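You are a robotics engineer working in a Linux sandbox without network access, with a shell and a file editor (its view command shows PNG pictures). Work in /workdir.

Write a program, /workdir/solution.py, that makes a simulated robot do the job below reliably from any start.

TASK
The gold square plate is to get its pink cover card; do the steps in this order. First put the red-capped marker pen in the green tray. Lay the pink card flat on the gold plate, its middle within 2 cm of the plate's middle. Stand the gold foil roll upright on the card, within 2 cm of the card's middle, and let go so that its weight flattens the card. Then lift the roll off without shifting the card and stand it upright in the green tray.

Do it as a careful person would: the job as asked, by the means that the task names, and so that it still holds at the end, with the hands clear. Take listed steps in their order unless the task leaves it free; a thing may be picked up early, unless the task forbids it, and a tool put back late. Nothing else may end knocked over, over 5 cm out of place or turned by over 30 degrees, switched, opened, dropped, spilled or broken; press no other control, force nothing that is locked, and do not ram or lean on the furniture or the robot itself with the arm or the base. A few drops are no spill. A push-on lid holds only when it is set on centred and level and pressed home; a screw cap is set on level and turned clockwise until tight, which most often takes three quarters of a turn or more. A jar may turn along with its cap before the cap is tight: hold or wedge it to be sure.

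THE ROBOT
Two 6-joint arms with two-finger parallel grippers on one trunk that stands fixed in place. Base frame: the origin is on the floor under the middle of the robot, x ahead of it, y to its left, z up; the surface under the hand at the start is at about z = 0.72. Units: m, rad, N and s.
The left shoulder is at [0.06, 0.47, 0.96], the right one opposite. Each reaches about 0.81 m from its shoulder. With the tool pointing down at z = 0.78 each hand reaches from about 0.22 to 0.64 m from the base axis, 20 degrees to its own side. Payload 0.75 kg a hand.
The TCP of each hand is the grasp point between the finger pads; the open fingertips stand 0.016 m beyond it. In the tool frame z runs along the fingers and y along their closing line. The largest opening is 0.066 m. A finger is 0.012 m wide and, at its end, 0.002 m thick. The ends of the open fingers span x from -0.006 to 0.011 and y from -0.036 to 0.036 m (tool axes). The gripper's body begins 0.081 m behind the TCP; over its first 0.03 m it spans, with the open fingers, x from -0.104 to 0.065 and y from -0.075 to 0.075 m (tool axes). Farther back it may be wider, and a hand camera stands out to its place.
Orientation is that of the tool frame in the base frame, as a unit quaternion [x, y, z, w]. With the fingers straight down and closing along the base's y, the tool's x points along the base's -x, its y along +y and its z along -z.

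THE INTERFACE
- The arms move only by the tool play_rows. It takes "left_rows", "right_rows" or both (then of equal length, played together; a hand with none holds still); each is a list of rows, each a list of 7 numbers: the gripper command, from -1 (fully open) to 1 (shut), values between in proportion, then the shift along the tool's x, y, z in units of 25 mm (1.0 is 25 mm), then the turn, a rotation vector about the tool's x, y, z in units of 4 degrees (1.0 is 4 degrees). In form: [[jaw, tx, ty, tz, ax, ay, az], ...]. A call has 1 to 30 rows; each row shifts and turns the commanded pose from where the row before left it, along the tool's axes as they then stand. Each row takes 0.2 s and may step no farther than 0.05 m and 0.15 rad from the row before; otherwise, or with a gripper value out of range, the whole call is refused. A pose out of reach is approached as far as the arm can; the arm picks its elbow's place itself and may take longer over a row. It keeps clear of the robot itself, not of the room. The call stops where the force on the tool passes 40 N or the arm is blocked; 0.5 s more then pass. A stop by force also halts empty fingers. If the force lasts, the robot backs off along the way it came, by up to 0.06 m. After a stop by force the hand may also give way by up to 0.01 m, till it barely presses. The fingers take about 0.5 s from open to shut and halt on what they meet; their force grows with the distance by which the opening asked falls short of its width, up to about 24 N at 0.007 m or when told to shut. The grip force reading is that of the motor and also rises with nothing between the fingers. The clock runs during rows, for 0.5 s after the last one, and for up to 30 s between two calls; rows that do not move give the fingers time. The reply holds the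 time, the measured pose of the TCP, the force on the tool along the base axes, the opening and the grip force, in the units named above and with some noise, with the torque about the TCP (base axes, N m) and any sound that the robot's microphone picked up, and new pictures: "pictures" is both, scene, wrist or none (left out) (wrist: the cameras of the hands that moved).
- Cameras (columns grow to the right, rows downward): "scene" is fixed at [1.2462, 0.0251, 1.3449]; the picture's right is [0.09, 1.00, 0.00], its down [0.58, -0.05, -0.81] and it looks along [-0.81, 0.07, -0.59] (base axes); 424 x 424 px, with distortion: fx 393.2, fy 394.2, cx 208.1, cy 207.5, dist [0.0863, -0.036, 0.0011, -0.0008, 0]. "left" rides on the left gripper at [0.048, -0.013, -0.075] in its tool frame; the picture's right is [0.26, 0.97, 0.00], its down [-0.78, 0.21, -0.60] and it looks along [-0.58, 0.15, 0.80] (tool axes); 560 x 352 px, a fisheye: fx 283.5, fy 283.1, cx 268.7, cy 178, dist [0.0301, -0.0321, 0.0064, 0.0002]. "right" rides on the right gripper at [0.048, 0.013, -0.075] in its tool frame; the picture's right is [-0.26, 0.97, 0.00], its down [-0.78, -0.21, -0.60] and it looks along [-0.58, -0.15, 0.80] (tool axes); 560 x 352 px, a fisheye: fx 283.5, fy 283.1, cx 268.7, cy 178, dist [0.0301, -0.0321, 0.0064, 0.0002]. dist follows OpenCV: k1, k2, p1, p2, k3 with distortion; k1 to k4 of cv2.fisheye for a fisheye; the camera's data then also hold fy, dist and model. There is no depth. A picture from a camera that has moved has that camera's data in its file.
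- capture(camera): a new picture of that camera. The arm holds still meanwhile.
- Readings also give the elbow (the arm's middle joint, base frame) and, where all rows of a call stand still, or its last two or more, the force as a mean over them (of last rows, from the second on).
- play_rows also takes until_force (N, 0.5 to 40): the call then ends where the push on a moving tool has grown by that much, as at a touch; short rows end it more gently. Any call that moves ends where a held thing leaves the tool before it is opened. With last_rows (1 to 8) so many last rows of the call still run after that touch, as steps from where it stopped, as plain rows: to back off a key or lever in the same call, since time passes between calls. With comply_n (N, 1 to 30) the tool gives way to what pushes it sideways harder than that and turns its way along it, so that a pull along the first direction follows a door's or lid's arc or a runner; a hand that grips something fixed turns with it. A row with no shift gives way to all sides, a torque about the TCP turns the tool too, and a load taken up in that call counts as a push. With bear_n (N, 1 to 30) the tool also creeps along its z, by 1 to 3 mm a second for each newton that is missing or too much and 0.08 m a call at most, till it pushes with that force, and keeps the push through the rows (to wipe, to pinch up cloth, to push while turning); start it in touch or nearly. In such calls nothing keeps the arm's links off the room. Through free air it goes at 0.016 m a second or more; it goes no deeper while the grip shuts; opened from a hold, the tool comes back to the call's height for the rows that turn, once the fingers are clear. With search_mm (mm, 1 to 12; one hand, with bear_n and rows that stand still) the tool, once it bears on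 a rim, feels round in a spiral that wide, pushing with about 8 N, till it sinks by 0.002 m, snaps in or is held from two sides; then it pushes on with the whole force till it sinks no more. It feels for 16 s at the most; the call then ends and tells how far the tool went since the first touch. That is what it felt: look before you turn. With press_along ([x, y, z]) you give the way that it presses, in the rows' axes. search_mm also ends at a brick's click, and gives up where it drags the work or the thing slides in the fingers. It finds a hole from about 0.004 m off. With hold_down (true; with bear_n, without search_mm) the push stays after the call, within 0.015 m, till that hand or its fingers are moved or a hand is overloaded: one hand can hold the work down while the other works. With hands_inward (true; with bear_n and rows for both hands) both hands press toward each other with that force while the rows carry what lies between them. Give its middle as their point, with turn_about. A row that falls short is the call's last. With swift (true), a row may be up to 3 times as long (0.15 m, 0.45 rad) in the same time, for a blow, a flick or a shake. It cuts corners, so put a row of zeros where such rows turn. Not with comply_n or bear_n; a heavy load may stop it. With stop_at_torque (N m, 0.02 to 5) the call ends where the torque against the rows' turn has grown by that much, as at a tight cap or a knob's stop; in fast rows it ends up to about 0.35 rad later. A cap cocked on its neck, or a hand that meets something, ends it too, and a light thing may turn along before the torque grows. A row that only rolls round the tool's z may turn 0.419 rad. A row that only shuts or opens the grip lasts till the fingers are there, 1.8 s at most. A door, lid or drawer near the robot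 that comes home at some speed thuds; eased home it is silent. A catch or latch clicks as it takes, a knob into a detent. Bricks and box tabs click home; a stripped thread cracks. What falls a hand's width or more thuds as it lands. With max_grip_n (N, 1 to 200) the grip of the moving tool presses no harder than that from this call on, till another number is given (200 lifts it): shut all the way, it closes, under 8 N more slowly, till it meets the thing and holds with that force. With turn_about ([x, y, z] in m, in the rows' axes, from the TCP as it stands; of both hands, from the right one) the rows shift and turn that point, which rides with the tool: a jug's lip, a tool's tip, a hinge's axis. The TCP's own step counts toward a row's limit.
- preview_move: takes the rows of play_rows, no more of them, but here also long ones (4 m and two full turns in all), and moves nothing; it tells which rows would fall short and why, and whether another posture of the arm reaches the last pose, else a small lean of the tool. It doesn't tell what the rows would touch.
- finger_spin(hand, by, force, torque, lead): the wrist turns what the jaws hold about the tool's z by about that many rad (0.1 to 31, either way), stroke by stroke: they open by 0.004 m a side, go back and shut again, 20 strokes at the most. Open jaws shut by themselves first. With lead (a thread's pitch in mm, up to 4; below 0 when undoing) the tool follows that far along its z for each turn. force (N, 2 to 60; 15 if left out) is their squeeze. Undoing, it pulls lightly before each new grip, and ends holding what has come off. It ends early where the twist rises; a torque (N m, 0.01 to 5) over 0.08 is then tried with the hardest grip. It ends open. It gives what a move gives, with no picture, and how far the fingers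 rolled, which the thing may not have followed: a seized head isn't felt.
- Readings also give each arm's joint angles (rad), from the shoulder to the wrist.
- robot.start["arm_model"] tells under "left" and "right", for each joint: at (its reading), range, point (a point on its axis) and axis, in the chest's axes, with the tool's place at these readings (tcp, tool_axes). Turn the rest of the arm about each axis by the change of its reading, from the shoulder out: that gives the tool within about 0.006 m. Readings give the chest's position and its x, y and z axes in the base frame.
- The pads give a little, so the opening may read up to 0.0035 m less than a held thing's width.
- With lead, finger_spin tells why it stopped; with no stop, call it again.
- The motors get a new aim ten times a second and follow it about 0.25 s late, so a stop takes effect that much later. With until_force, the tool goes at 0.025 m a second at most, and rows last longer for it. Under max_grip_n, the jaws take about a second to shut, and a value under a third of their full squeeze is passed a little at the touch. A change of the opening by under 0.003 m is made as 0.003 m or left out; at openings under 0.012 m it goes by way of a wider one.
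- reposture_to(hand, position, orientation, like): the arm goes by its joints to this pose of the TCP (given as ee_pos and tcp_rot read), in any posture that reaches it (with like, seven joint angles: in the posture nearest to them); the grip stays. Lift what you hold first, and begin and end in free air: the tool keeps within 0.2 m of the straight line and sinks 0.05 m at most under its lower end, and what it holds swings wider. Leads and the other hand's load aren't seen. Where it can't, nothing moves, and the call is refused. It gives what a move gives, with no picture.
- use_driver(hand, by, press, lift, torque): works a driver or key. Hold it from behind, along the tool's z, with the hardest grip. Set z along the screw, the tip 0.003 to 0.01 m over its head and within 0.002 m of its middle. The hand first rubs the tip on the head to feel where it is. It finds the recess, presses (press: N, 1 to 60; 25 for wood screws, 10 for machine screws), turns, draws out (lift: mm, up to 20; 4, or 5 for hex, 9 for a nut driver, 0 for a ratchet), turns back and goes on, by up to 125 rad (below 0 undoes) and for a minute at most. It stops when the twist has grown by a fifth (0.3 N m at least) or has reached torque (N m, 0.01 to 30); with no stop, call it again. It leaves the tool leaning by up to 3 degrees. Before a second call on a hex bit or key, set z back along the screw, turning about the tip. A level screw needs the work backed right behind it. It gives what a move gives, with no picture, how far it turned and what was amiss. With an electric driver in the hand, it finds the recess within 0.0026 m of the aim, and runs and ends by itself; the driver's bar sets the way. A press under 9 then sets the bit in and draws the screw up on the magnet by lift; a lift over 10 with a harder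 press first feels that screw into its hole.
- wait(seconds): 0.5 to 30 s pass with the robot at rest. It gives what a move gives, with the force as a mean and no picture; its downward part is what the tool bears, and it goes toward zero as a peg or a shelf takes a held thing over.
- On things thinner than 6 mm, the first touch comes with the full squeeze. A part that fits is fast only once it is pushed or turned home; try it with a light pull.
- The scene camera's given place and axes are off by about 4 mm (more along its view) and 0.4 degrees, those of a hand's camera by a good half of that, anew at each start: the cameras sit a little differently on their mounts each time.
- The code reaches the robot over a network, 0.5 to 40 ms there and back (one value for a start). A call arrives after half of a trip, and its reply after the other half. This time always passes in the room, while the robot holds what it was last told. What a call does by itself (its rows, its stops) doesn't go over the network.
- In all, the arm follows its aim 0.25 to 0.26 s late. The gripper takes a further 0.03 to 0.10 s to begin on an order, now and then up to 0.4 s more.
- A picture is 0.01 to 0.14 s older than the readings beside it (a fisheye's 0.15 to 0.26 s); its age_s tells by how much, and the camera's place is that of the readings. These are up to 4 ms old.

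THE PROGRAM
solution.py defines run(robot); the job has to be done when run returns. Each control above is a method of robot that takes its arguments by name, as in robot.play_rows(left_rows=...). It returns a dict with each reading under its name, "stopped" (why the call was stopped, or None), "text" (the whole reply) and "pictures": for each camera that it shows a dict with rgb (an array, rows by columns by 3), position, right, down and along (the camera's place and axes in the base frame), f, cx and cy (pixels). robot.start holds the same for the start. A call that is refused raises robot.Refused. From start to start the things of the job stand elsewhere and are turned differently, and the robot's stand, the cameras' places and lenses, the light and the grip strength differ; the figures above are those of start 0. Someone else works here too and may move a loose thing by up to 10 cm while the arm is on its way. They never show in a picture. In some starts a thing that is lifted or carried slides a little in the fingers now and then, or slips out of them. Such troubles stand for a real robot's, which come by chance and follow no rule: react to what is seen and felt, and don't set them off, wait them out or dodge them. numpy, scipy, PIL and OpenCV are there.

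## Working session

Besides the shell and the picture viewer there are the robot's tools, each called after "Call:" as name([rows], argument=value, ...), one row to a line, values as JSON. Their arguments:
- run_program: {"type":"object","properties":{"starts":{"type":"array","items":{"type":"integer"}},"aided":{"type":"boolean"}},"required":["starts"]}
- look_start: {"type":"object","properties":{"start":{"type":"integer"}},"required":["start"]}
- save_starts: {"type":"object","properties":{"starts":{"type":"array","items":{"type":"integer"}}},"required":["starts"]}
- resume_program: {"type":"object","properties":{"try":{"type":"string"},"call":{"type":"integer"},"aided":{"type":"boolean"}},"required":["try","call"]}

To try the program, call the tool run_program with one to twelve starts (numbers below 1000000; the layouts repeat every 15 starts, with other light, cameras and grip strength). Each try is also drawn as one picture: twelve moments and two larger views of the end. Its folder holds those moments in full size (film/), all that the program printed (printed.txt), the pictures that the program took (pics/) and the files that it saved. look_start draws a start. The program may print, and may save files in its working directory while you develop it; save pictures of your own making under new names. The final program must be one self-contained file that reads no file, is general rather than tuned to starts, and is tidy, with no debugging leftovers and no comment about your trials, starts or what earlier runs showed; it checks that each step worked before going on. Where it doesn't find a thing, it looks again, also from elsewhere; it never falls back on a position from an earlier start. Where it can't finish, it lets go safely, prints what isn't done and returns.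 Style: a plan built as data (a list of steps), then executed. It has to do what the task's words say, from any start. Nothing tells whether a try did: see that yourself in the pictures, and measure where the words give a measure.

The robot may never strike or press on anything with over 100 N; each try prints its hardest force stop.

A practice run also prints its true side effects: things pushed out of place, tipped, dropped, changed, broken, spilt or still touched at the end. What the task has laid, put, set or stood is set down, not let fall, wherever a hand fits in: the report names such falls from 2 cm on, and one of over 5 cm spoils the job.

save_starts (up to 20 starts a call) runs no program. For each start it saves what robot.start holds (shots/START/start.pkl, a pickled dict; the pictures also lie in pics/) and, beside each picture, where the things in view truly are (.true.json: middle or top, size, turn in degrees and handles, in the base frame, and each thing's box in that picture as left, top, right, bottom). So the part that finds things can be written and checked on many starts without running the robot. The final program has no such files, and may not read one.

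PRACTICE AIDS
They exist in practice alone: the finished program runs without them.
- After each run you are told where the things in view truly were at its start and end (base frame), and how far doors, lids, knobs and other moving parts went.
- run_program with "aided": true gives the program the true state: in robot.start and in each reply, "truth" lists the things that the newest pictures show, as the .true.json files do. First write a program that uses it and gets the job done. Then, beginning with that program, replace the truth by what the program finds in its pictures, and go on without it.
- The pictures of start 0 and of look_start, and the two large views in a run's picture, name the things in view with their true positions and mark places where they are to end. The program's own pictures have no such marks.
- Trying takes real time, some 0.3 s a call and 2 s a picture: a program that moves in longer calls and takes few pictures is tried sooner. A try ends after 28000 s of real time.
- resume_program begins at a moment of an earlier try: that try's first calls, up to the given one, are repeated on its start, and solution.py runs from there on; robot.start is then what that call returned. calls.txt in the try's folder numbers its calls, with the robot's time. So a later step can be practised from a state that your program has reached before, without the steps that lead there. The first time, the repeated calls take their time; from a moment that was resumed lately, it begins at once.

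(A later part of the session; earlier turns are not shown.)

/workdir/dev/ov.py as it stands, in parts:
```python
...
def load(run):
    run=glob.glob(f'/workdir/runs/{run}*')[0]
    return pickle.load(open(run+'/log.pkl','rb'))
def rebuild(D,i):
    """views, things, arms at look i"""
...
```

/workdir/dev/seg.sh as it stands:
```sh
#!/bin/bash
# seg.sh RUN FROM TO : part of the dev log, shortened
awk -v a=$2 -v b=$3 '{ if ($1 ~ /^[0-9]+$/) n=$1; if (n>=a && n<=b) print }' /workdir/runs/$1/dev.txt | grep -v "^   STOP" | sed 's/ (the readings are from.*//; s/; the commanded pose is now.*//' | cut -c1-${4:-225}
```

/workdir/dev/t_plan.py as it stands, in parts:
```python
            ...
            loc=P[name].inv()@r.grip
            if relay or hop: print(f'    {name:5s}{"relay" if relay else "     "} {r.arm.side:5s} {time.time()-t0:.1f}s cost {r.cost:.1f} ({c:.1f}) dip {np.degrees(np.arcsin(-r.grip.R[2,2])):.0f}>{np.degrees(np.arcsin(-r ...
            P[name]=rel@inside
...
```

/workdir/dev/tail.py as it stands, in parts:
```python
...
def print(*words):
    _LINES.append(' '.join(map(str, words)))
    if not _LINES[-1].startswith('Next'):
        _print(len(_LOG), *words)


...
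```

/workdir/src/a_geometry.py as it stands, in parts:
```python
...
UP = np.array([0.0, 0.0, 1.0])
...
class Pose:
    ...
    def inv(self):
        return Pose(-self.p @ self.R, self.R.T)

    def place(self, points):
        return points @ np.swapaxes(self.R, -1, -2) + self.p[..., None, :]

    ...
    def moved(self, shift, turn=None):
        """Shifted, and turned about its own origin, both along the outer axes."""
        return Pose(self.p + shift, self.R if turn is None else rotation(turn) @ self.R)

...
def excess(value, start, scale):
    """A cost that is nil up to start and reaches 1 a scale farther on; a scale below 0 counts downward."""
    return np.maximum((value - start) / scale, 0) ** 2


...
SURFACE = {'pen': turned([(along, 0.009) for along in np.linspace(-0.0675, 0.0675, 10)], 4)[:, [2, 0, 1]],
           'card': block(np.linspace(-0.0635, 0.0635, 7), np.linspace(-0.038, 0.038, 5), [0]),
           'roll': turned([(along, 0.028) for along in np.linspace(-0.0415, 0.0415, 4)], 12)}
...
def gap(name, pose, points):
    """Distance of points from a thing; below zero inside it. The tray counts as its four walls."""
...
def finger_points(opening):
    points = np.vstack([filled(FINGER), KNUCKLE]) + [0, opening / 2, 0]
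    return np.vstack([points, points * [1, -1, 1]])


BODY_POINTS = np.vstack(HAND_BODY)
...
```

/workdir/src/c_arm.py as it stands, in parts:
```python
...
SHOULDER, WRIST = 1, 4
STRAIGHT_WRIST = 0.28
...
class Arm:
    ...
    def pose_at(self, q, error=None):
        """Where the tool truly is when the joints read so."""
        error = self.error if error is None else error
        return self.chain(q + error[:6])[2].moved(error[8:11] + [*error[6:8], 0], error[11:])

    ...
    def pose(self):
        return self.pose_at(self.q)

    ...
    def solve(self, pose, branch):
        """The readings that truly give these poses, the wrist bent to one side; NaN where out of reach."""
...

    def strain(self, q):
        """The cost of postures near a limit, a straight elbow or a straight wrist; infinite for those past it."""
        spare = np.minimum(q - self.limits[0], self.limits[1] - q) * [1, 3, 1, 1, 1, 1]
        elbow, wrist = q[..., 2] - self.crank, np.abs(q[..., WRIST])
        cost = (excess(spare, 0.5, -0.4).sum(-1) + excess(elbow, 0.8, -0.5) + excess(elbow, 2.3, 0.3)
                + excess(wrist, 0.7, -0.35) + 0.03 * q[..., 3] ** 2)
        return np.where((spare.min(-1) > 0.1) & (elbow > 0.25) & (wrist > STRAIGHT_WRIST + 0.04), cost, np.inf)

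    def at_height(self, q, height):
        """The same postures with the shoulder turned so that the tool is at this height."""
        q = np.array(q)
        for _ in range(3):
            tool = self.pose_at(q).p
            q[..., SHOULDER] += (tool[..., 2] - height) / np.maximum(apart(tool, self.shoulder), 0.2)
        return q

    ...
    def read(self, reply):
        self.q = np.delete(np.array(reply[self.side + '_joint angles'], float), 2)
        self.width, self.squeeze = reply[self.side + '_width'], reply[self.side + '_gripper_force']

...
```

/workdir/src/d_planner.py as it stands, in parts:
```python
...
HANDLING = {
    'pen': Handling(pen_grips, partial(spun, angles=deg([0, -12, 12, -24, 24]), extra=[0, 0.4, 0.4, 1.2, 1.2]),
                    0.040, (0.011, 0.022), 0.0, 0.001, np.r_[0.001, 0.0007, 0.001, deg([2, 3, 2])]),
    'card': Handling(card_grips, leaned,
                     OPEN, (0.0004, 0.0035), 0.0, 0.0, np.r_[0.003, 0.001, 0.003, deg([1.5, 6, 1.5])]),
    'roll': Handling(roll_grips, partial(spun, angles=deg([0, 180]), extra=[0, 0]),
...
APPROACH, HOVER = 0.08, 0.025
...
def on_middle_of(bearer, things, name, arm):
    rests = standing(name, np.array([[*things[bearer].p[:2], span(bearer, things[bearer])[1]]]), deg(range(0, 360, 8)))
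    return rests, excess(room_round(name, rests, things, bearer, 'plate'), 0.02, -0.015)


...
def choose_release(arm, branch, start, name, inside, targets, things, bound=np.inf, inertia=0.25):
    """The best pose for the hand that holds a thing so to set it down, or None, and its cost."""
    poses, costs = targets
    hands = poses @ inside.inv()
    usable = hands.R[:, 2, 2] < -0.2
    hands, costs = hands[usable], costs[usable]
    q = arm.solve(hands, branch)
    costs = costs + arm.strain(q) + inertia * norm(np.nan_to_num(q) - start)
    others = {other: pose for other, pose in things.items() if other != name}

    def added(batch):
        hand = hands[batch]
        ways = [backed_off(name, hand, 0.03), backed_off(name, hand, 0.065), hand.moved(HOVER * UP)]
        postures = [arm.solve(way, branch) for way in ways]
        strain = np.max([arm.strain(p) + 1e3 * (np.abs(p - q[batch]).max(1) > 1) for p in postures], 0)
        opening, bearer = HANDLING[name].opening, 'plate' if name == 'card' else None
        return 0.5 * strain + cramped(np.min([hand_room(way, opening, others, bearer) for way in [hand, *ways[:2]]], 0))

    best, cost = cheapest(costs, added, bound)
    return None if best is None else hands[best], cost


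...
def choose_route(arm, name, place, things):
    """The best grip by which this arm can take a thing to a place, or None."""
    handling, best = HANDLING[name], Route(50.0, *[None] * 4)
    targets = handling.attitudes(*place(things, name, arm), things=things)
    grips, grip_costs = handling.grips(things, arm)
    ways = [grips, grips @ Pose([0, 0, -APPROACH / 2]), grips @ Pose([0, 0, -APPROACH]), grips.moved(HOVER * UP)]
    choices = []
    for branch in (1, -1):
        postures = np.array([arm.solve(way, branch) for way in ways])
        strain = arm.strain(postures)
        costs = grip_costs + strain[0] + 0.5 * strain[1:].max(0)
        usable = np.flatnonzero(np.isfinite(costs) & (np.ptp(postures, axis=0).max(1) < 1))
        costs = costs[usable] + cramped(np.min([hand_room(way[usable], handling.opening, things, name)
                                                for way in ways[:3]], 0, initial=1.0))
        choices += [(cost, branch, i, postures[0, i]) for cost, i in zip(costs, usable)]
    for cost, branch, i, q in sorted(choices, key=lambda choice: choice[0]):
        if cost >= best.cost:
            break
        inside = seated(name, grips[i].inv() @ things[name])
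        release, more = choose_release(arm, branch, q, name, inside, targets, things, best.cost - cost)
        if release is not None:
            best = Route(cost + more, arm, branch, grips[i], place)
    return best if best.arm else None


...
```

View /workdir/pics/ov.png

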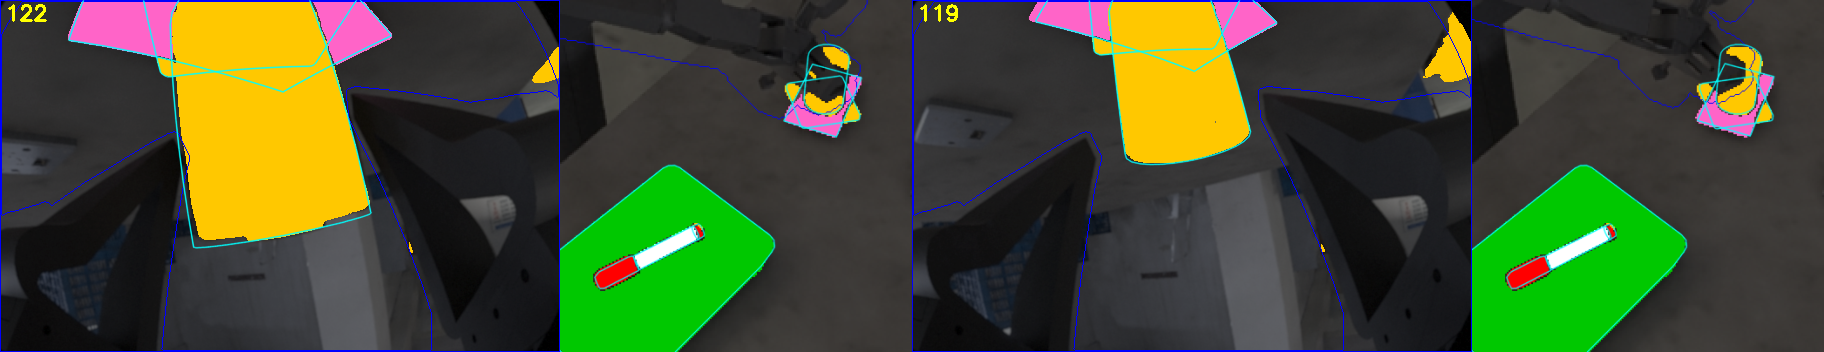

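```bash
cd /workdir && python3 - <<'EOF'
p='src/c_arm.py'; s=open(p).read()
old=s[s.index("    def strain(self, q):"):s.index("    def at_height")]
new='''    def strain(self, q, heft=0.0):
        """The cost of postures near a limit, a straight elbow or a straight wrist; infinite for those past it.

        Near a straight elbow the joints' friction reads as a great force on the tool, the more so with a load.
        """
        spare = np.minimum(q - self.limits[0], self.limits[1] - q) * [1, 3, 1, 1, 1, 1]
        elbow, wrist = q[..., 2] - self.crank, np.abs(q[..., WRIST])
        cost = (excess(spare, 0.5, -0.4).sum(-1) + excess(wrist, 0.7, -0.35) + 0.03 * q[..., 3] ** 2
                + excess(elbow, 0.9, -0.5) + excess(elbow, 0.62 + 0.22 * heft, -0.06) + excess(elbow, 2.3, 0.3))
        return np.where((spare.min(-1) > 0.1) & (elbow > 0.25) & (wrist > STRAIGHT_WRIST + 0.04), cost, np.inf)

'''
s=s.replace(old,new); open(p,'w').write(s)
p='src/d_planner.py'; s=open(p).read()
s=s.replace("costs = costs + arm.strain(q) + inertia","costs = costs + arm.strain(q, HANDLING[name].heft) + inertia")
s=s.replace("        costs = grip_costs + strain[0] + 0.5 * strain[1:].max(0)\n","        costs = grip_costs + arm.strain(postures[0], handling.heft) + 0.5 * arm.strain(postures[1:]).max(0)\n")
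s=s.replace("        strain = arm.strain(postures)\n","")
open(p,'w').write(s)
p='dev/t_plan.py'; s=open(p).read()
s=s.replace("if relay or hop: print(","if relay or hop or len(sys.argv)>3: print(")
open(p,'w').write(s)
EOF
python3 dev/t_plan.py 0 15 all | cut -c1-210
```

```text
layout 0
    pen        right 0.6s cost 3.8 (1.7) dip 57>58 rel.head  164 [30. -1.  8.] [ 1.1   1.09  0.98 -0.41  0.57 -2.77] [ 0.65  1.12  0.89 -0.45  0.69 -2.23] [ 0.65 -0.12  0.73]
    card       left  0.3s cost 2.1 (0.4) dip 11>24 rel.head   20 [-61. -20.  19.] [-0.17  1.07  1.18 -1.56 -1.25  2.48] [ 0.36  0.96  1.42 -1.3  -0.74  2.22] [0.61 0.08 0.75]
    roll       left  0.1s cost 0.6 (0.3) dip 45>45 rel.head  115 [ 1. -3. 22.] [ 0.41  0.99  1.09 -0.95  0.77  1.55] [ 0.74  1.    1.04 -0.85  0.61  1.25] [0.61 0.09 0.77]
    roll relay left  0.6s cost 1.1 (0.6) dip 52>52 rel.head   70 [-1. -2. 23.] [ 0.55  0.97  1.03  0.4   0.53 -0.6 ] [ 0.71  0.99  1.03  0.66  0.68 -1.11] [ 0.5  -0.01  0.76]
    roll       right 0.3s cost 1.6 (1.4) dip 52>52 rel.head -130 [ 1.  1. 23.] [ 0.67  0.92  1.18  0.74  0.65 -1.24] [ 0.38  0.98  1.06  0.59  0.6  -0.94] [ 0.65 -0.17  0.77]
layout 1
    pen        right 0.8s cost 2.4 (0.9) dip 65>65 rel.head  158 [21. -2. 13.] [ 1.    1.11  0.86  0.31  0.82 -1.16] [ 0.56  1.06  0.96  0.45  1.27 -2.39] [ 0.46 -0.1   0.73]
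    card       left  0.3s cost 1.1 (0.3) dip 6>26 rel.head  180 [61. -4. 10.] [ 0.28  0.82  2.01 -0.11 -1.15  1.6 ] [ 0.18  0.66  2.26 -0.81 -0.96  1.74] [0.49 0.23 0.75]
    roll       left  0.1s cost 0.3 (0.2) dip 60>60 rel.head  142 [ 0. -0. 23.] [ 0.21  0.91  1.14  0.55  0.8  -1.17] [ 0.31  0.63  1.67  0.72  0.81 -1.76] [0.49 0.23 0.77]
    roll       left  0.4s cost 2.9 (2.5) dip 45>45 rel.head  -78 [-1.  3. 22.] [ 0.8   0.78  1.49 -0.88  1.15  2.17] [ 1.15  1.04  0.99 -0.72  0.49  0.99] [ 0.4  -0.13  0.77]
layout 2
    pen        right 0.4s cost 0.6 (0.6) dip 78>78 rel.head   -0 [-6. -0.  9.] [0.84 0.95 1.16 0.22 0.94 1.97] [0.37 1.05 0.94 0.2  1.05 2.04] [ 0.6  -0.22  0.73]
    card       left  0.4s cost 1.3 (0.4) dip 6>26 rel.head  180 [61. -4. 10.] [ 0.03  0.91  1.73  1.18  1.66 -1.1 ] [ 0.3   1.06  1.19  1.43  0.99 -0.53] [0.58 0.08 0.75]
    roll       left  0.2s cost 0.6 (0.4) dip 52>52 rel.head  154 [ 2. -1. 23.] [ 0.39  0.67  1.72  0.63  1.18 -2.42] [ 0.51  0.95  1.08  0.68  0.7  -1.15] [0.58 0.09 0.77]
    roll relay left  0.8s cost 0.6 (0.6) dip 60>60 rel.head  174 [ 1. -0. 23.] [ 0.59  0.94  1.06  0.23  0.66 -0.42] [ 0.8   0.95  1.06  0.29  0.65 -0.54] [ 0.49 -0.01  0.76]
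    roll       right 0.3s cost 0.9 (0.8) dip 60>60 rel.head  -40 [-0.  0. 23.] [ 0.72  0.92  1.13  0.49  0.73 -0.98] [ 0.22  0.88  1.2   0.52  0.72 -1.05] [ 0.64 -0.27  0.77]
layout 3
    pen        right 0.4s cost 1.5 (0.7) dip 65>65 rel.head  158 [ 8. -2.  9.] [0.89 1.1  0.9  0.3  0.78 2.02] [0.42 1.02 1.04 0.22 0.67 2.25] [ 0.63 -0.18  0.73]
    card       left  0.3s cost 1.0 (0.2) dip 6>26 rel.head    0 [-61.   4.  10.] [ 0.05  0.85  1.9  -0.6  -1.14  1.79] [ 0.3   0.77  1.9  -0.75 -0.73  1.92] [0.58 0.18 0.75]
    roll       left  0.1s cost 0.1 (0.1) dip 70>70 rel.head   14 [ 1.  0. 23.] [ 0.27  0.92  1.07  0.04  0.8  -0.1 ] [ 0.5   0.83  1.22  0.05  0.75 -0.13] [0.58 0.18 0.77]
    roll relay left  0.7s cost 2.5 (2.5) dip 60>60 rel.head  -22 [-0.  0. 23.] [ 0.38  0.84  1.25  0.57  0.77 -1.2 ] [ 0.72  0.96  1.05  0.35  0.69 -0.67] [0.52 0.02 0.76]
    roll       right 0.2s cost 0.5 (0.2) dip 52>52 rel.head  115 [ 1. -2. 23.] [ 0.73  0.99  1.04  0.56  0.58 -0.88] [ 0.47  0.97  1.08  0.73  0.76 -1.3 ] [ 0.58 -0.1   0.77]
layout 4
    pen  relay left  0.9s cost 2.6 (2.3) dip 67>67 rel.head   -0 [-1.  0. 11.] [ 0.73  1.08  0.92 -0.44  1.04  1.42] [ 0.78  1.06  0.95  0.43  0.96 -1.27] [0.44 0.   0.73]
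    pen        right 0.3s cost 0.9 (0.8) dip 78>78 rel.head  180 [6. 0. 9.] [0.86 1.04 0.96 0.11 0.95 2.63] [0.52 0.9  1.24 0.16 1.15 0.72] [ 0.47 -0.19  0.73]
    card       left  0.3s cost 2.4 (0.5) dip 11>26 rel.head  150 [ 57. -20.  18.] [ 0.55  1.09  1.15  1.4  -1.05  0.66] [ 1.03  1.01  1.28  1.43 -0.7   0.88] [ 0.55 -0.01  0.75]
    roll       left  0.0s cost 2.2 (1.2) dip 45>45 rel.head  131 [ 2. -2. 22.] [ 0.31  1.03  1.03 -0.78  0.49  1.08] [ 0.86  0.99  1.05 -0.65  0.42  0.86] [ 0.55 -0.02  0.77]
    roll       right 0.2s cost 1.1 (0.7) dip 52>52 rel.head -130 [ 1.  1. 23.] [ 0.65  0.98  1.02  0.59  0.65 -0.96] [ 0.35  0.7   1.62  0.6   1.25 -2.4 ] [ 0.4  -0.23  0.77]
layout 5
    pen  relay left  1.0s cost 2.5 (2.1) dip 80>68 rel.head   90 [-4. -2. 11.] [0.39 0.72 1.63 0.1  0.63 1.13] [0.82 1.01 1.07 0.13 0.69 1.26] [0.47 0.   0.73]
    pen        right 0.3s cost 0.7 (0.5) dip 67>67 rel.head  180 [ 1.  0. 11.] [ 0.9   1.02  1.05 -0.22  0.71  0.52] [ 0.45  1.    1.07 -0.16  0.69  0.35] [ 0.63 -0.22  0.73]
    card       left  0.3s cost 1.2 (0.3) dip 6>26 rel.head  180 [61. -4. 10.] [-0.31  0.82  2.02 -1.01 -1.3   1.83] [ 0.35  0.76  1.96 -1.06 -0.87  1.98] [0.49 0.12 0.75]
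    roll       left  0.1s cost 0.2 (0.2) dip 70>70 rel.head -113 [-0. -1. 23.] [ 0.18  0.72  1.48 -0.35  0.71  0.94] [ 0.75  0.73  1.41 -0.34  0.77  0.95] [0.49 0.13 0.77]
    roll relay left  1.1s cost 1.6 (1.6) dip 60>60 rel.head -102 [ 0.  1. 23.] [ 0.82  0.73  1.46 -0.66  0.76  1.44] [ 0.96  0.94  1.09 -0.51  0.78  1.06] [0.47 0.   0.76]
    roll       right 0.3s cost 0.1 (0.1) dip 60>60 rel.head  -80 [-0.  1. 23.] [ 0.97  0.95  1.07 -0.51  0.81  1.09] [ 0.65  0.88  1.19 -0.55  0.77  1.15] [ 0.58 -0.16  0.77]
layout 6
    pen        right 0.3s cost 0.5 (0.5) dip 90>90 rel.head   -0 [-4.  0.  9.] [ 0.88  0.99  1.05 -0.    1.1  -0.29] [ 0.4   0.77  1.5  -0.    0.87 -0.79] [ 0.5  -0.29  0.73]
    card       left  0.2s cost 1.2 (0.2) dip 6>26 rel.head   10 [-61.   1.  10.] [ 0.14  1.02  1.42 -1.03 -1.04  2.16] [ 0.44  0.85  1.67 -1.15 -0.75  2.12] [0.53 0.06 0.75]
    roll       left  0.0s cost 0.9 (0.2) dip 52>52 rel.head   26 [-2. -1. 23.] [ 0.38  1.    1.02  0.4   0.52 -0.6 ] [ 0.56  0.88  1.23  0.77  0.69 -1.32] [0.53 0.07 0.77]
    roll       right 0.3s cost 8.8 (0.9) dip 45>45 rel.head  164 [ 8. -2. 17.] [0.8  1.08 0.9  0.43 0.43 2.57] [-0.08  0.83  1.44  0.83  1.22  0.92] [ 0.53 -0.36  0.77]
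layout 7
    pen  relay left  0.8s cost 2.3 (1.9) dip 74>65 rel.head   39 [-6. -2. 10.] [ 0.48  0.89  1.28  0.19  1.18 -0.08] [0.74 1.01 1.08 0.35 0.71 1.25] [0.49 0.02 0.73]
    pen        right 0.3s cost 1.0 (0.6) dip 67>67 rel.head  180 [ 1.  0. 11.] [ 0.86  1.08  0.91 -0.04  0.75  0.1 ] [ 0.53  1.05  0.96 -0.09  0.73  0.22] [ 0.62 -0.16  0.73]
    card       left  0.4s cost 1.7 (0.8) dip 6>26 rel.head   -0 [-61.   4.  10.] [-0.05  0.83  1.98 -0.82 -1.23  1.81] [ 0.78  0.95  1.42  1.19 -0.61  0.77] [0.64 0.09 0.75]
    roll       left  0.2s cost 1.3 (0.9) dip 45>45 rel.head  -39 [-2.  2. 22.] [ 0.02  0.94  1.22  0.93  1.04 -1.89] [ 0.49  1.01  1.02  0.74  0.5  -1.02] [0.63 0.09 0.77]
    roll relay left  0.5s cost 2.1 (1.1) dip 45>45 rel.head    6 [-3. -0. 22.] [ 0.68  1.02  1.   -0.75  0.53  1.06] [ 1.03  1.01  1.07 -0.93  0.92  1.67] [0.49 0.02 0.76]
    roll       right 0.3s cost 1.4 (1.3) dip 60>60 rel.head   30 [-0. -0. 23.] [ 0.91  0.95  1.06 -0.31  0.66  0.59] [ 0.63  0.94  1.07 -0.22  0.64  0.4 ] [ 0.6  -0.11  0.77]
layout 8
    pen        left  1.0s cost 8.0 (6.8) dip 57>57 rel.head  -16 [-30.   1.   8.] [ 0.55  0.94  1.29 -0.21  1.46  0.02] [ 0.92  1.19  0.75 -0.01  0.62 -2.81] [ 0.5  -0.1   0.73]
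    card       left  0.3s cost 1.6 (0.5) dip 11>30 rel.head  170 [60. -7. 18.] [ 0.66  1.09  1.15 -1.44  1.42 -2.48] [ 1.08  0.96  1.33 -1.04  1.39 -2.32] [0.47 0.17 0.76]
    roll       left  0.1s cost 0.2 (0.2) dip 70>70 rel.head   70 [ 0.  1. 23.] [ 0.14  0.89  1.14  0.3   0.88 -0.9 ] [ 0.54  0.63  1.61  0.41  0.72 -1.18] [0.47 0.17 0.77]
    roll       left  0.5s cost 3.4 (3.0) dip 45>45 rel.head   32 [-2. -1. 22.] [ 0.36  0.86  1.34  0.83  1.25 -2.14] [ 0.77  1.03  1.    0.64  0.43 -0.85] [ 0.52 -0.05  0.77]
layout 9
    pen        left  0.4s cost 2.6 (1.8) dip 58>58 rel.head  180 [29.  0.  7.] [ 0.94  0.83  1.53 -0.19  1.31 -0.25] [0.71 1.12 0.89 0.38 0.65 2.46] [ 0.54 -0.02  0.73]
    card       left  0.3s cost 1.3 (0.4) dip 11>26 rel.head   -0 [-61.   4.  18.] [ 0.52  0.72  2.1   0.9  -1.17  1.32] [ 0.72  0.74  1.99  1.75 -1.15  1.11] [0.5  0.4  0.75]
    roll       left  0.1s cost 0.2 (0.2) dip 60>60 rel.head   52 [-0. -0. 23.] [ 0.35  0.9   1.16 -0.58  1.15  1.84] [ 0.38  0.68  1.56 -0.52  1.18  2.25] [0.49 0.4  0.77]
    roll       left  0.5s cost 2.3 (2.0) dip 45>45 rel.head   40 [-2. -2. 22.] [ 0.48  0.73  1.6  -0.8   1.23  2.32] [ 0.84  0.98  1.1  -0.9   0.57  1.3 ] [0.57 0.04 0.77]
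layout 10
    pen        right 0.2s cost 0.8 (0.8) dip 78>78 rel.head   -0 [ 2.  0. 11.] [ 0.8   0.75  1.57  0.09  0.62 -0.31] [ 0.4   1.05  0.94  0.09  0.97 -0.43] [ 0.61 -0.22  0.73]
    card       left  0.2s cost 1.0 (0.2) dip 6>26 rel.head  180 [61. -4. 10.] [ 0.27  0.94  1.63  0.03 -0.9   1.55] [ 0.64  0.73  2.04  0.01 -0.75  1.57] [0.53 0.12 0.75]
    roll       left  0.0s cost 3.3 (0.4) dip 45>45 rel.head  164 [ 8. -2. 17.] [0.2  1.05 1.   0.62 0.4  2.33] [0.39 0.94 1.19 0.93 1.04 1.28] [0.53 0.12 0.77]
    roll relay left  0.9s cost 0.5 (0.5) dip 70>70 rel.head -136 [-1. -1. 23.] [ 0.63  0.78  1.31  0.03  0.7  -0.09] [ 0.84  0.91  1.1  -0.02  0.79  0.05] [0.47 0.02 0.76]
    roll       right 0.3s cost 0.5 (0.3) dip 52>52 rel.head  -80 [-0.  2. 23.] [ 1.02  0.96  1.1  -0.74  0.75  1.31] [ 0.45  0.98  1.05 -0.59  0.61  0.95] [ 0.68 -0.24  0.77]
layout 11
    pen  relay left  2.0s cost 0.8 (0.8) dip 78>78 rel.head    0 [ 2.  0. 11.] [ 0.66  0.55  2.01 -0.29  0.7   2.29] [ 0.98  0.94  1.16 -0.21  1.14  2.12] [0.38 0.06 0.73]
    pen        right 0.5s cost 1.1 (0.9) dip 67>67 rel.head    0 [-1.  0. 11.] [ 1.02  0.98  1.12  0.01  0.63 -0.03] [ 0.72  0.81  1.47 -0.53  0.87  1.76] [ 0.48 -0.2   0.73]
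    card       left  0.3s cost 1.1 (0.3) dip 6>26 rel.head    0 [-61.   4.  10.] [-0.05  1.01  1.46 -1.3  -1.23  2.22] [ 0.03  0.8   1.81 -1.53 -1.01  2.17] [0.54 0.23 0.75]
    roll       left  0.1s cost 0.2 (0.2) dip 60>60 rel.head    3 [-1. -0. 23.] [ 0.23  0.96  1.06  0.52  0.83 -1.12] [ 0.27  0.72  1.48  0.67  0.86 -1.64] [0.54 0.24 0.77]
    roll       left  0.5s cost 9.9 (8.6) dip 45>45 rel.head  -22 [-8.  3. 17.] [0.17 0.95 1.17 0.8  1.31 1.05] [1.06 1.09 0.9  0.47 0.43 2.52] [ 0.37 -0.17  0.77]
layout 12
    pen        left  0.4s cost 3.4 (2.5) dip 74>65 rel.head   39 [-26.  -2.  10.] [ 1.05  0.96  1.14  0.2   1.25 -0.01] [0.64 1.09 0.91 0.09 0.72 1.86] [0.57 0.05 0.73]
    card       left  0.3s cost 1.2 (0.3) dip 11>26 rel.head  180 [61. -4. 18.] [-0.07  0.81  1.82  0.94  1.68 -1.16] [ 0.42  0.95  1.43  1.04  1.44 -0.84] [0.34 0.1  0.75]
    roll       left  0.2s cost 0.2 (0.2) dip 60>60 rel.head   21 [-1. -0. 23.] [ 0.85  0.5   1.97 -0.46  1.06  2.56] [ 1.12  0.7   1.54 -0.58  1.1   2.09] [0.35 0.1  0.77]
    roll       right 0.5s cost 2.3 (1.9) dip 45>45 rel.head   94 [ 0. -3. 22.] [ 0.92  1.    1.04  0.92  0.85 -1.55] [ 0.56  1.02  1.03  0.81  0.54 -1.15] [ 0.59 -0.04  0.77]
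layout 13
    pen  relay left  0.8s cost 1.9 (1.9) dip 78>73 rel.head   -0 [ 2.  0. 11.] [ 0.7   0.8   1.47  0.11  0.68 -0.4 ] [ 0.94  1.05  0.96 -0.16  0.87  1.31] [ 0.44 -0.01  0.73]
    pen        right 0.3s cost 0.4 (0.4) dip 78>78 rel.head   -0 [-6.  0.  9.] [ 0.92  1.02  1.02 -0.16  0.95 -2.4 ] [ 0.63  1.    1.05 -0.17  0.95 -2.32] [ 0.55 -0.15  0.73]
    card       left  0.3s cost 1.3 (0.5) dip 6>26 rel.head  180 [61. -4. 10.] [ 0.35  0.93  1.68 -0.08 -0.93  1.61] [ 0.43  0.93  1.48 -1.13 -0.62  2.31] [0.61 0.07 0.75]
    roll       left  0.0s cost 1.9 (0.6) dip 45>45 rel.head  164 [ 3. -1. 22.] [ 0.3   1.03  1.02  0.7   0.44 -0.94] [ 0.52  0.98  1.09  0.82  0.51 -1.14] [0.6  0.07 0.77]
    roll relay left  0.6s cost 1.2 (0.6) dip 52>52 rel.head -156 [ 2.  1. 23.] [ 0.69  0.98  1.02 -0.41  0.55  0.63] [ 1.01  0.94  1.14 -0.77  0.77  1.4 ] [0.47 0.   0.76]
    roll       right 0.3s cost 0.6 (0.5) dip 60>60 rel.head -140 [ 0.  0. 23.] [ 0.97  0.95  1.07 -0.51  0.81  1.09] [ 0.76  0.74  1.47 -0.64  0.98  1.86] [ 0.49 -0.2   0.77]
layout 14
    pen        left  0.2s cost 2.0 (1.0) dip 65>65 rel.head   22 [-8. -2.  9.] [ 0.    0.43  2.43 -0.29  0.7  -0.61] [ 0.16  0.86  1.38 -0.57  0.82 -1.98] [0.6  0.47 0.73]
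    card       left  0.3s cost 1.3 (0.4) dip 11>26 rel.head   -0 [-61.   4.  18.] [-1.57  0.86  1.7   1.02  1.69 -1.08] [-0.69  0.89  1.6   0.57  1.66 -1.2 ] [0.35 0.53 0.75]
    roll       left  0.2s cost 0.2 (0.2) dip 70>70 rel.head  -39 [ 1. -1. 23.] [-1.07  0.53  1.86  0.31  1.02 -2.49] [-0.39  0.35  2.14  0.32  0.92 -2.55] [0.35 0.54 0.77]
    roll       left  0.3s cost 0.5 (0.5) dip 60>60 rel.head -178 [ 1.  0. 23.] [ 0.09  0.36  2.2  -0.61  0.92  2.47] [ 0.17  0.92  1.11 -0.54  0.83  1.18] [0.67 0.44 0.77]
```

```bash
cd /workdir && bash dev/seg.sh 012_start9 40 80 230 | head -50
```

```text
   42  73.6 travel 0.0s left to [476. 349. 838.] dip 11 err [-3.1  1.1 -1.5] [0.3 0.2 0.1] q [0.74, 0.64, 2.31, 1.03, -1.3, 1.31] w 65.6
   44  73.6 look 0.2s tray[13,7,1] card[12,7,0] roll[12,7,0] plate[12,7,0] pen[11,6,0] | left off [15.4 25.8 -6.8] [-5.3  1.   5.2] loc [ 0.4  1.3 -0.4]
   45  75.1 move left to [477. 346. 838.] err [ 1.5 -0.1  5.2] [-0.4 -0.4  0.2] w 65.6/0.1 play [ 1. -4. 38. 13.]
   47  75.1 look 0.3s tray[13,7,1] card[14,8,0] roll[12,7,0] plate[12,7,1] pen[11,6,0] | left off [15.4 26.4 -9.1] [-5.4  1.5  5.2] loc [-0.2  1.6 -1.7]
   48  77.1 move left to [511. 358. 831.] err [-0.1 -1.  -0.8] [-0.2 -0.2 -0.1] w 65.6/0.1 play [ 4. -5. 39. 11.]
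   50  77.1 look 0.2s tray[13,7,1] card[13,8,0] roll[12,8,0] plate[12,7,1] pen[11,6,0] | left off [14.8 27.2 -9.2] [-5.5  1.5  5.1] loc [-0.7  1.4 -1.9]
   51  79.3 move left to [552. 372. 822.] err [0.2 0.9 0.1] [ 0.  -0.1 -0.2] w 65.6/0.2 play [ 4. -4. 39. 14.]
   53  79.3 look 0.3s tray[13,7,1] card[13,7,0] roll[12,7,1] plate[12,7,1] pen[11,6,0] | left off [14.3 27.5 -9.7] [-5.7  1.3  5. ] loc [-0.9  0.8 -2.2]
   54  81.5 jaw 0 -> 1.4/33.5
   55  83.0 move left to [552. 372. 846.] err [ 0.6  0.5 -1. ] [-0.1  0.4 -0.2] w 1.4/33.0 play [ 3. -3. 38. 14.]
   57  83.0 look 0.6s tray[13,7,1] card![12,8,1] roll[13,7,0] plate[12,7,1] pen[11,6,0] | left off [14.1 25.9 -6.7] [-5.9  1.2  4.8] loc [-1.   0.1  0.5] | slid [-0.7 -1.1  1.5] [ 0.8  0.2 -0.1] tilt 11
   57  83.0 travel 0.1s left to [468. 368. 805.] dip 27 err [84.4  3.6 42.7] [  8.8 -13.1 -29.9] q [0.54, 0.64, 2.14, 0.86, -1.17, 1.19] w 1.4
the left arm has no free way
   57  83.0 travel 0.1s left to [468. 368. 805.] dip 27 err [84.4  3.6 42.7] [  8.8 -13.1 -29.9] q [0.54, 0.64, 2.14, 0.86, -1.17, 1.19] w 1.4
the left arm has no free way
   59  91.3 travel 0.0s left to [356. 186. 802.] dip 27 err [ 1.3 -0.   2.7] [-0.2 -0.6 -0. ] q [0.49, 0.53, 2.41, -0.99, -1.0, 1.66] w 1.4
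   61  91.3 look 0.7s tray[12,8,1] card![12,6,-1] roll[12,6,1] plate[12,7,1] pen[11,5,0] | left off [34.5 17.9 -3.1] [-0.1  3.5  6.7] loc [-0.   0.7 -0.5] | slid [-0.9 -1.3 -0.1] [1.2 0.1 0.1] tilt 26
   63  94.2 move left to [356. 184. 788.] err [ 0.2  0.2 -0.2] [-0.1  0.2  0.1] w 1.4/32.9 play [ 2. -3. 35. 14.]
   64  95.8 move left to [356. 184. 776.] err [-0.7 -1.2 -0.5] [ 0.3  0.3 -0.4] w 1.4/33.5 play [ 2. -3. 35. 14.]
   66 100.4 move left to [339. 245. 776.] err [ 3.8 -0.8  2.7] [ 0.  -0.8 -0. ] w 66.0/0.0 play [ 0. -8. 33. 11.]
   68 100.4 look 0.3s tray[13,6,1] card[12,8,0] roll[12,6,1] plate[12,7,1] pen[11,6,0] | left off [32.7 19.5 -6. ] [0.6 2.9 6.7] loc [-0.5  1.  -0.8]
   72 115.8 travel 0.0s left to [ 310.  470. 1000.] dip 90 err [-0.3  1.   1.8] [ 0.2 -0.4  0.1] q [0.06, -0.39, 2.16, -0.07, 1.34, -0.02] w 66.0
   73 115.8 look 0.1s tray[13,7,1] card[12,7,0] roll[12,6,1] plate[12,7,1] pen[11,6,0]
Next: lay the card on the plate
no way to take the card to its place
   74 115.8 look 0.1s tray[13,7,1] card[12,7,0] roll[12,6,1] plate[12,7,1] pen[11,6,0]
Next: lay the card on the plate
no way to take the card to its place
   75 115.8 look 0.1s tray[13,7,1] card[12,7,0] roll[12,6,1] plate[12,7,1] pen[11,6,0]
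Next: lay the card on the plate
no way to take the card to its place
   76 115.8 look 0.1s tray[13,7,1] card[12,7,0] roll[12,6,1] plate[12,7,1] pen[11,6,0]
Next: lay the card on the plate
no way to take the card to its place
   77 115.8 look 0.1s tray[13,7,1] card[12,7,0] roll[12,6,1] plate[12,7,1] pen[11,6,0]
Next: lay the card on the plate
no way to take the card to its place
   78 115.8 look 0.1s tray[13,7,1] card[12,7,0] roll[12,6,1] plate[12,7,1] pen[11,6,0]
Next: lay the card on the plate
no way to take the card to its place
   79 115.8 look 0.1s tray[13,7,1] card[12,7,0] roll[12,6,1] plate[12,7,1] pen[11,6,0]
Next: lay the card on the plate
no way to take the card to its place
   80 115.8 look 0.1s tray[13,7,1] card[12,7,0] roll[12,6,1] plate[12,7,1] pen[11,6,0]
Next: lay the card on the plate
no way to take the card to its place
```

```bash
cd /workdir && cat > /tmp/p9.py <<'EOF'
import sys; sys.argv=['x']
exec(open('/workdir/dev/ov.py').read().split("if __name__")[0])
D=load('012_start9'); views,things,arms,arm=rebuild(D,57)
arm.opening=0.0
inside=arm.pose.inv()@things['card']
targets=HANDLING['card'].attitudes(*on_middle_of('plate',things,'card',arm),things=things)
rel,c=choose_release(arm,arm.branch,arm.q,'card',inside,targets,things)
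print('release',rel.p*1000,c,'card',(rel@inside).p*1000,np.degrees((rel@inside).yaw), 'roll',things['roll'].p*1000,'plate',things['plate'].p*1000)
load_=inside.place(SURFACE['card']); others={n:p for n,p in things.items() if n!='card'}
goal=arm.solve(rel.moved(HOVER*UP),arm.branch)
points = np.vstack([finger_points(max(arm.width, arm.opening)), BODY_POINTS, load_])
ends=np.array([arm.q,goal]); heights=arm.pose_at(ends).p[:,2]
for top in (0.81,0.85,0.9,0.95):
    a,b=arm.at_height(ends,np.maximum(heights,top))
    path=np.vstack([np.linspace(arm.q,a,3),np.linspace(a,b,8),np.linspace(b,goal,8)])
    pl=arm.pose_at(path).place(points)
    print(top,'z',(arm.pose_at(path).p[:,2]*1000).round()); print('   roll gap',(gap('roll',things['roll'],pl).min(-1)*1000).round())
EOF
python3 /tmp/p9.py
```

```text
release [467.7 368.3 780.2] 0.38732836344406846 card [509.4 408.6 752.2] 48.000000000000306 roll [610.5 387.4 761.5] plate [505.1 403.8 724.5]
0.81 z [848. 848. 848. 848. 845. 841. 837. 831. 824. 817. 810. 810. 809. 809. 808. 807. 807. 806. 805.]
   roll gap [30. 30. 30. 30. 24. 15.  6. -3. -8.  5. 21. 21. 21. 22. 22. 22. 23. 23. 24.]
0.85 z [848. 849. 850. 850. 854. 856. 857. 857. 856. 853. 850. 850. 843. 837. 831. 824. 818. 811. 805.]
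   roll gap [30. 31. 32. 32. 33. 32. 30. 25. 15.  7.  2.  2.  5.  7. 10. 14. 17. 20. 24.]
0.9 z [848. 874. 900. 900. 904. 907. 908. 907. 906. 903. 900. 900. 886. 872. 859. 845. 832. 818. 805.]
   roll gap [30. 58. 87. 87. 88. 87. 83. 77. 68. 58. 49. 49. 34. 22.  6.  4. 10. 17. 24.]
0.95 z [848. 899. 950. 950. 954. 957. 958. 958. 956. 953. 950. 950. 929. 908. 887. 866. 845. 825. 805.]
   roll gap [ 30.  85. 131. 131. 140. 139. 134. 126. 116. 105.  94.  94.  76.  56.  35.  14.   4.  13.  24.]
```

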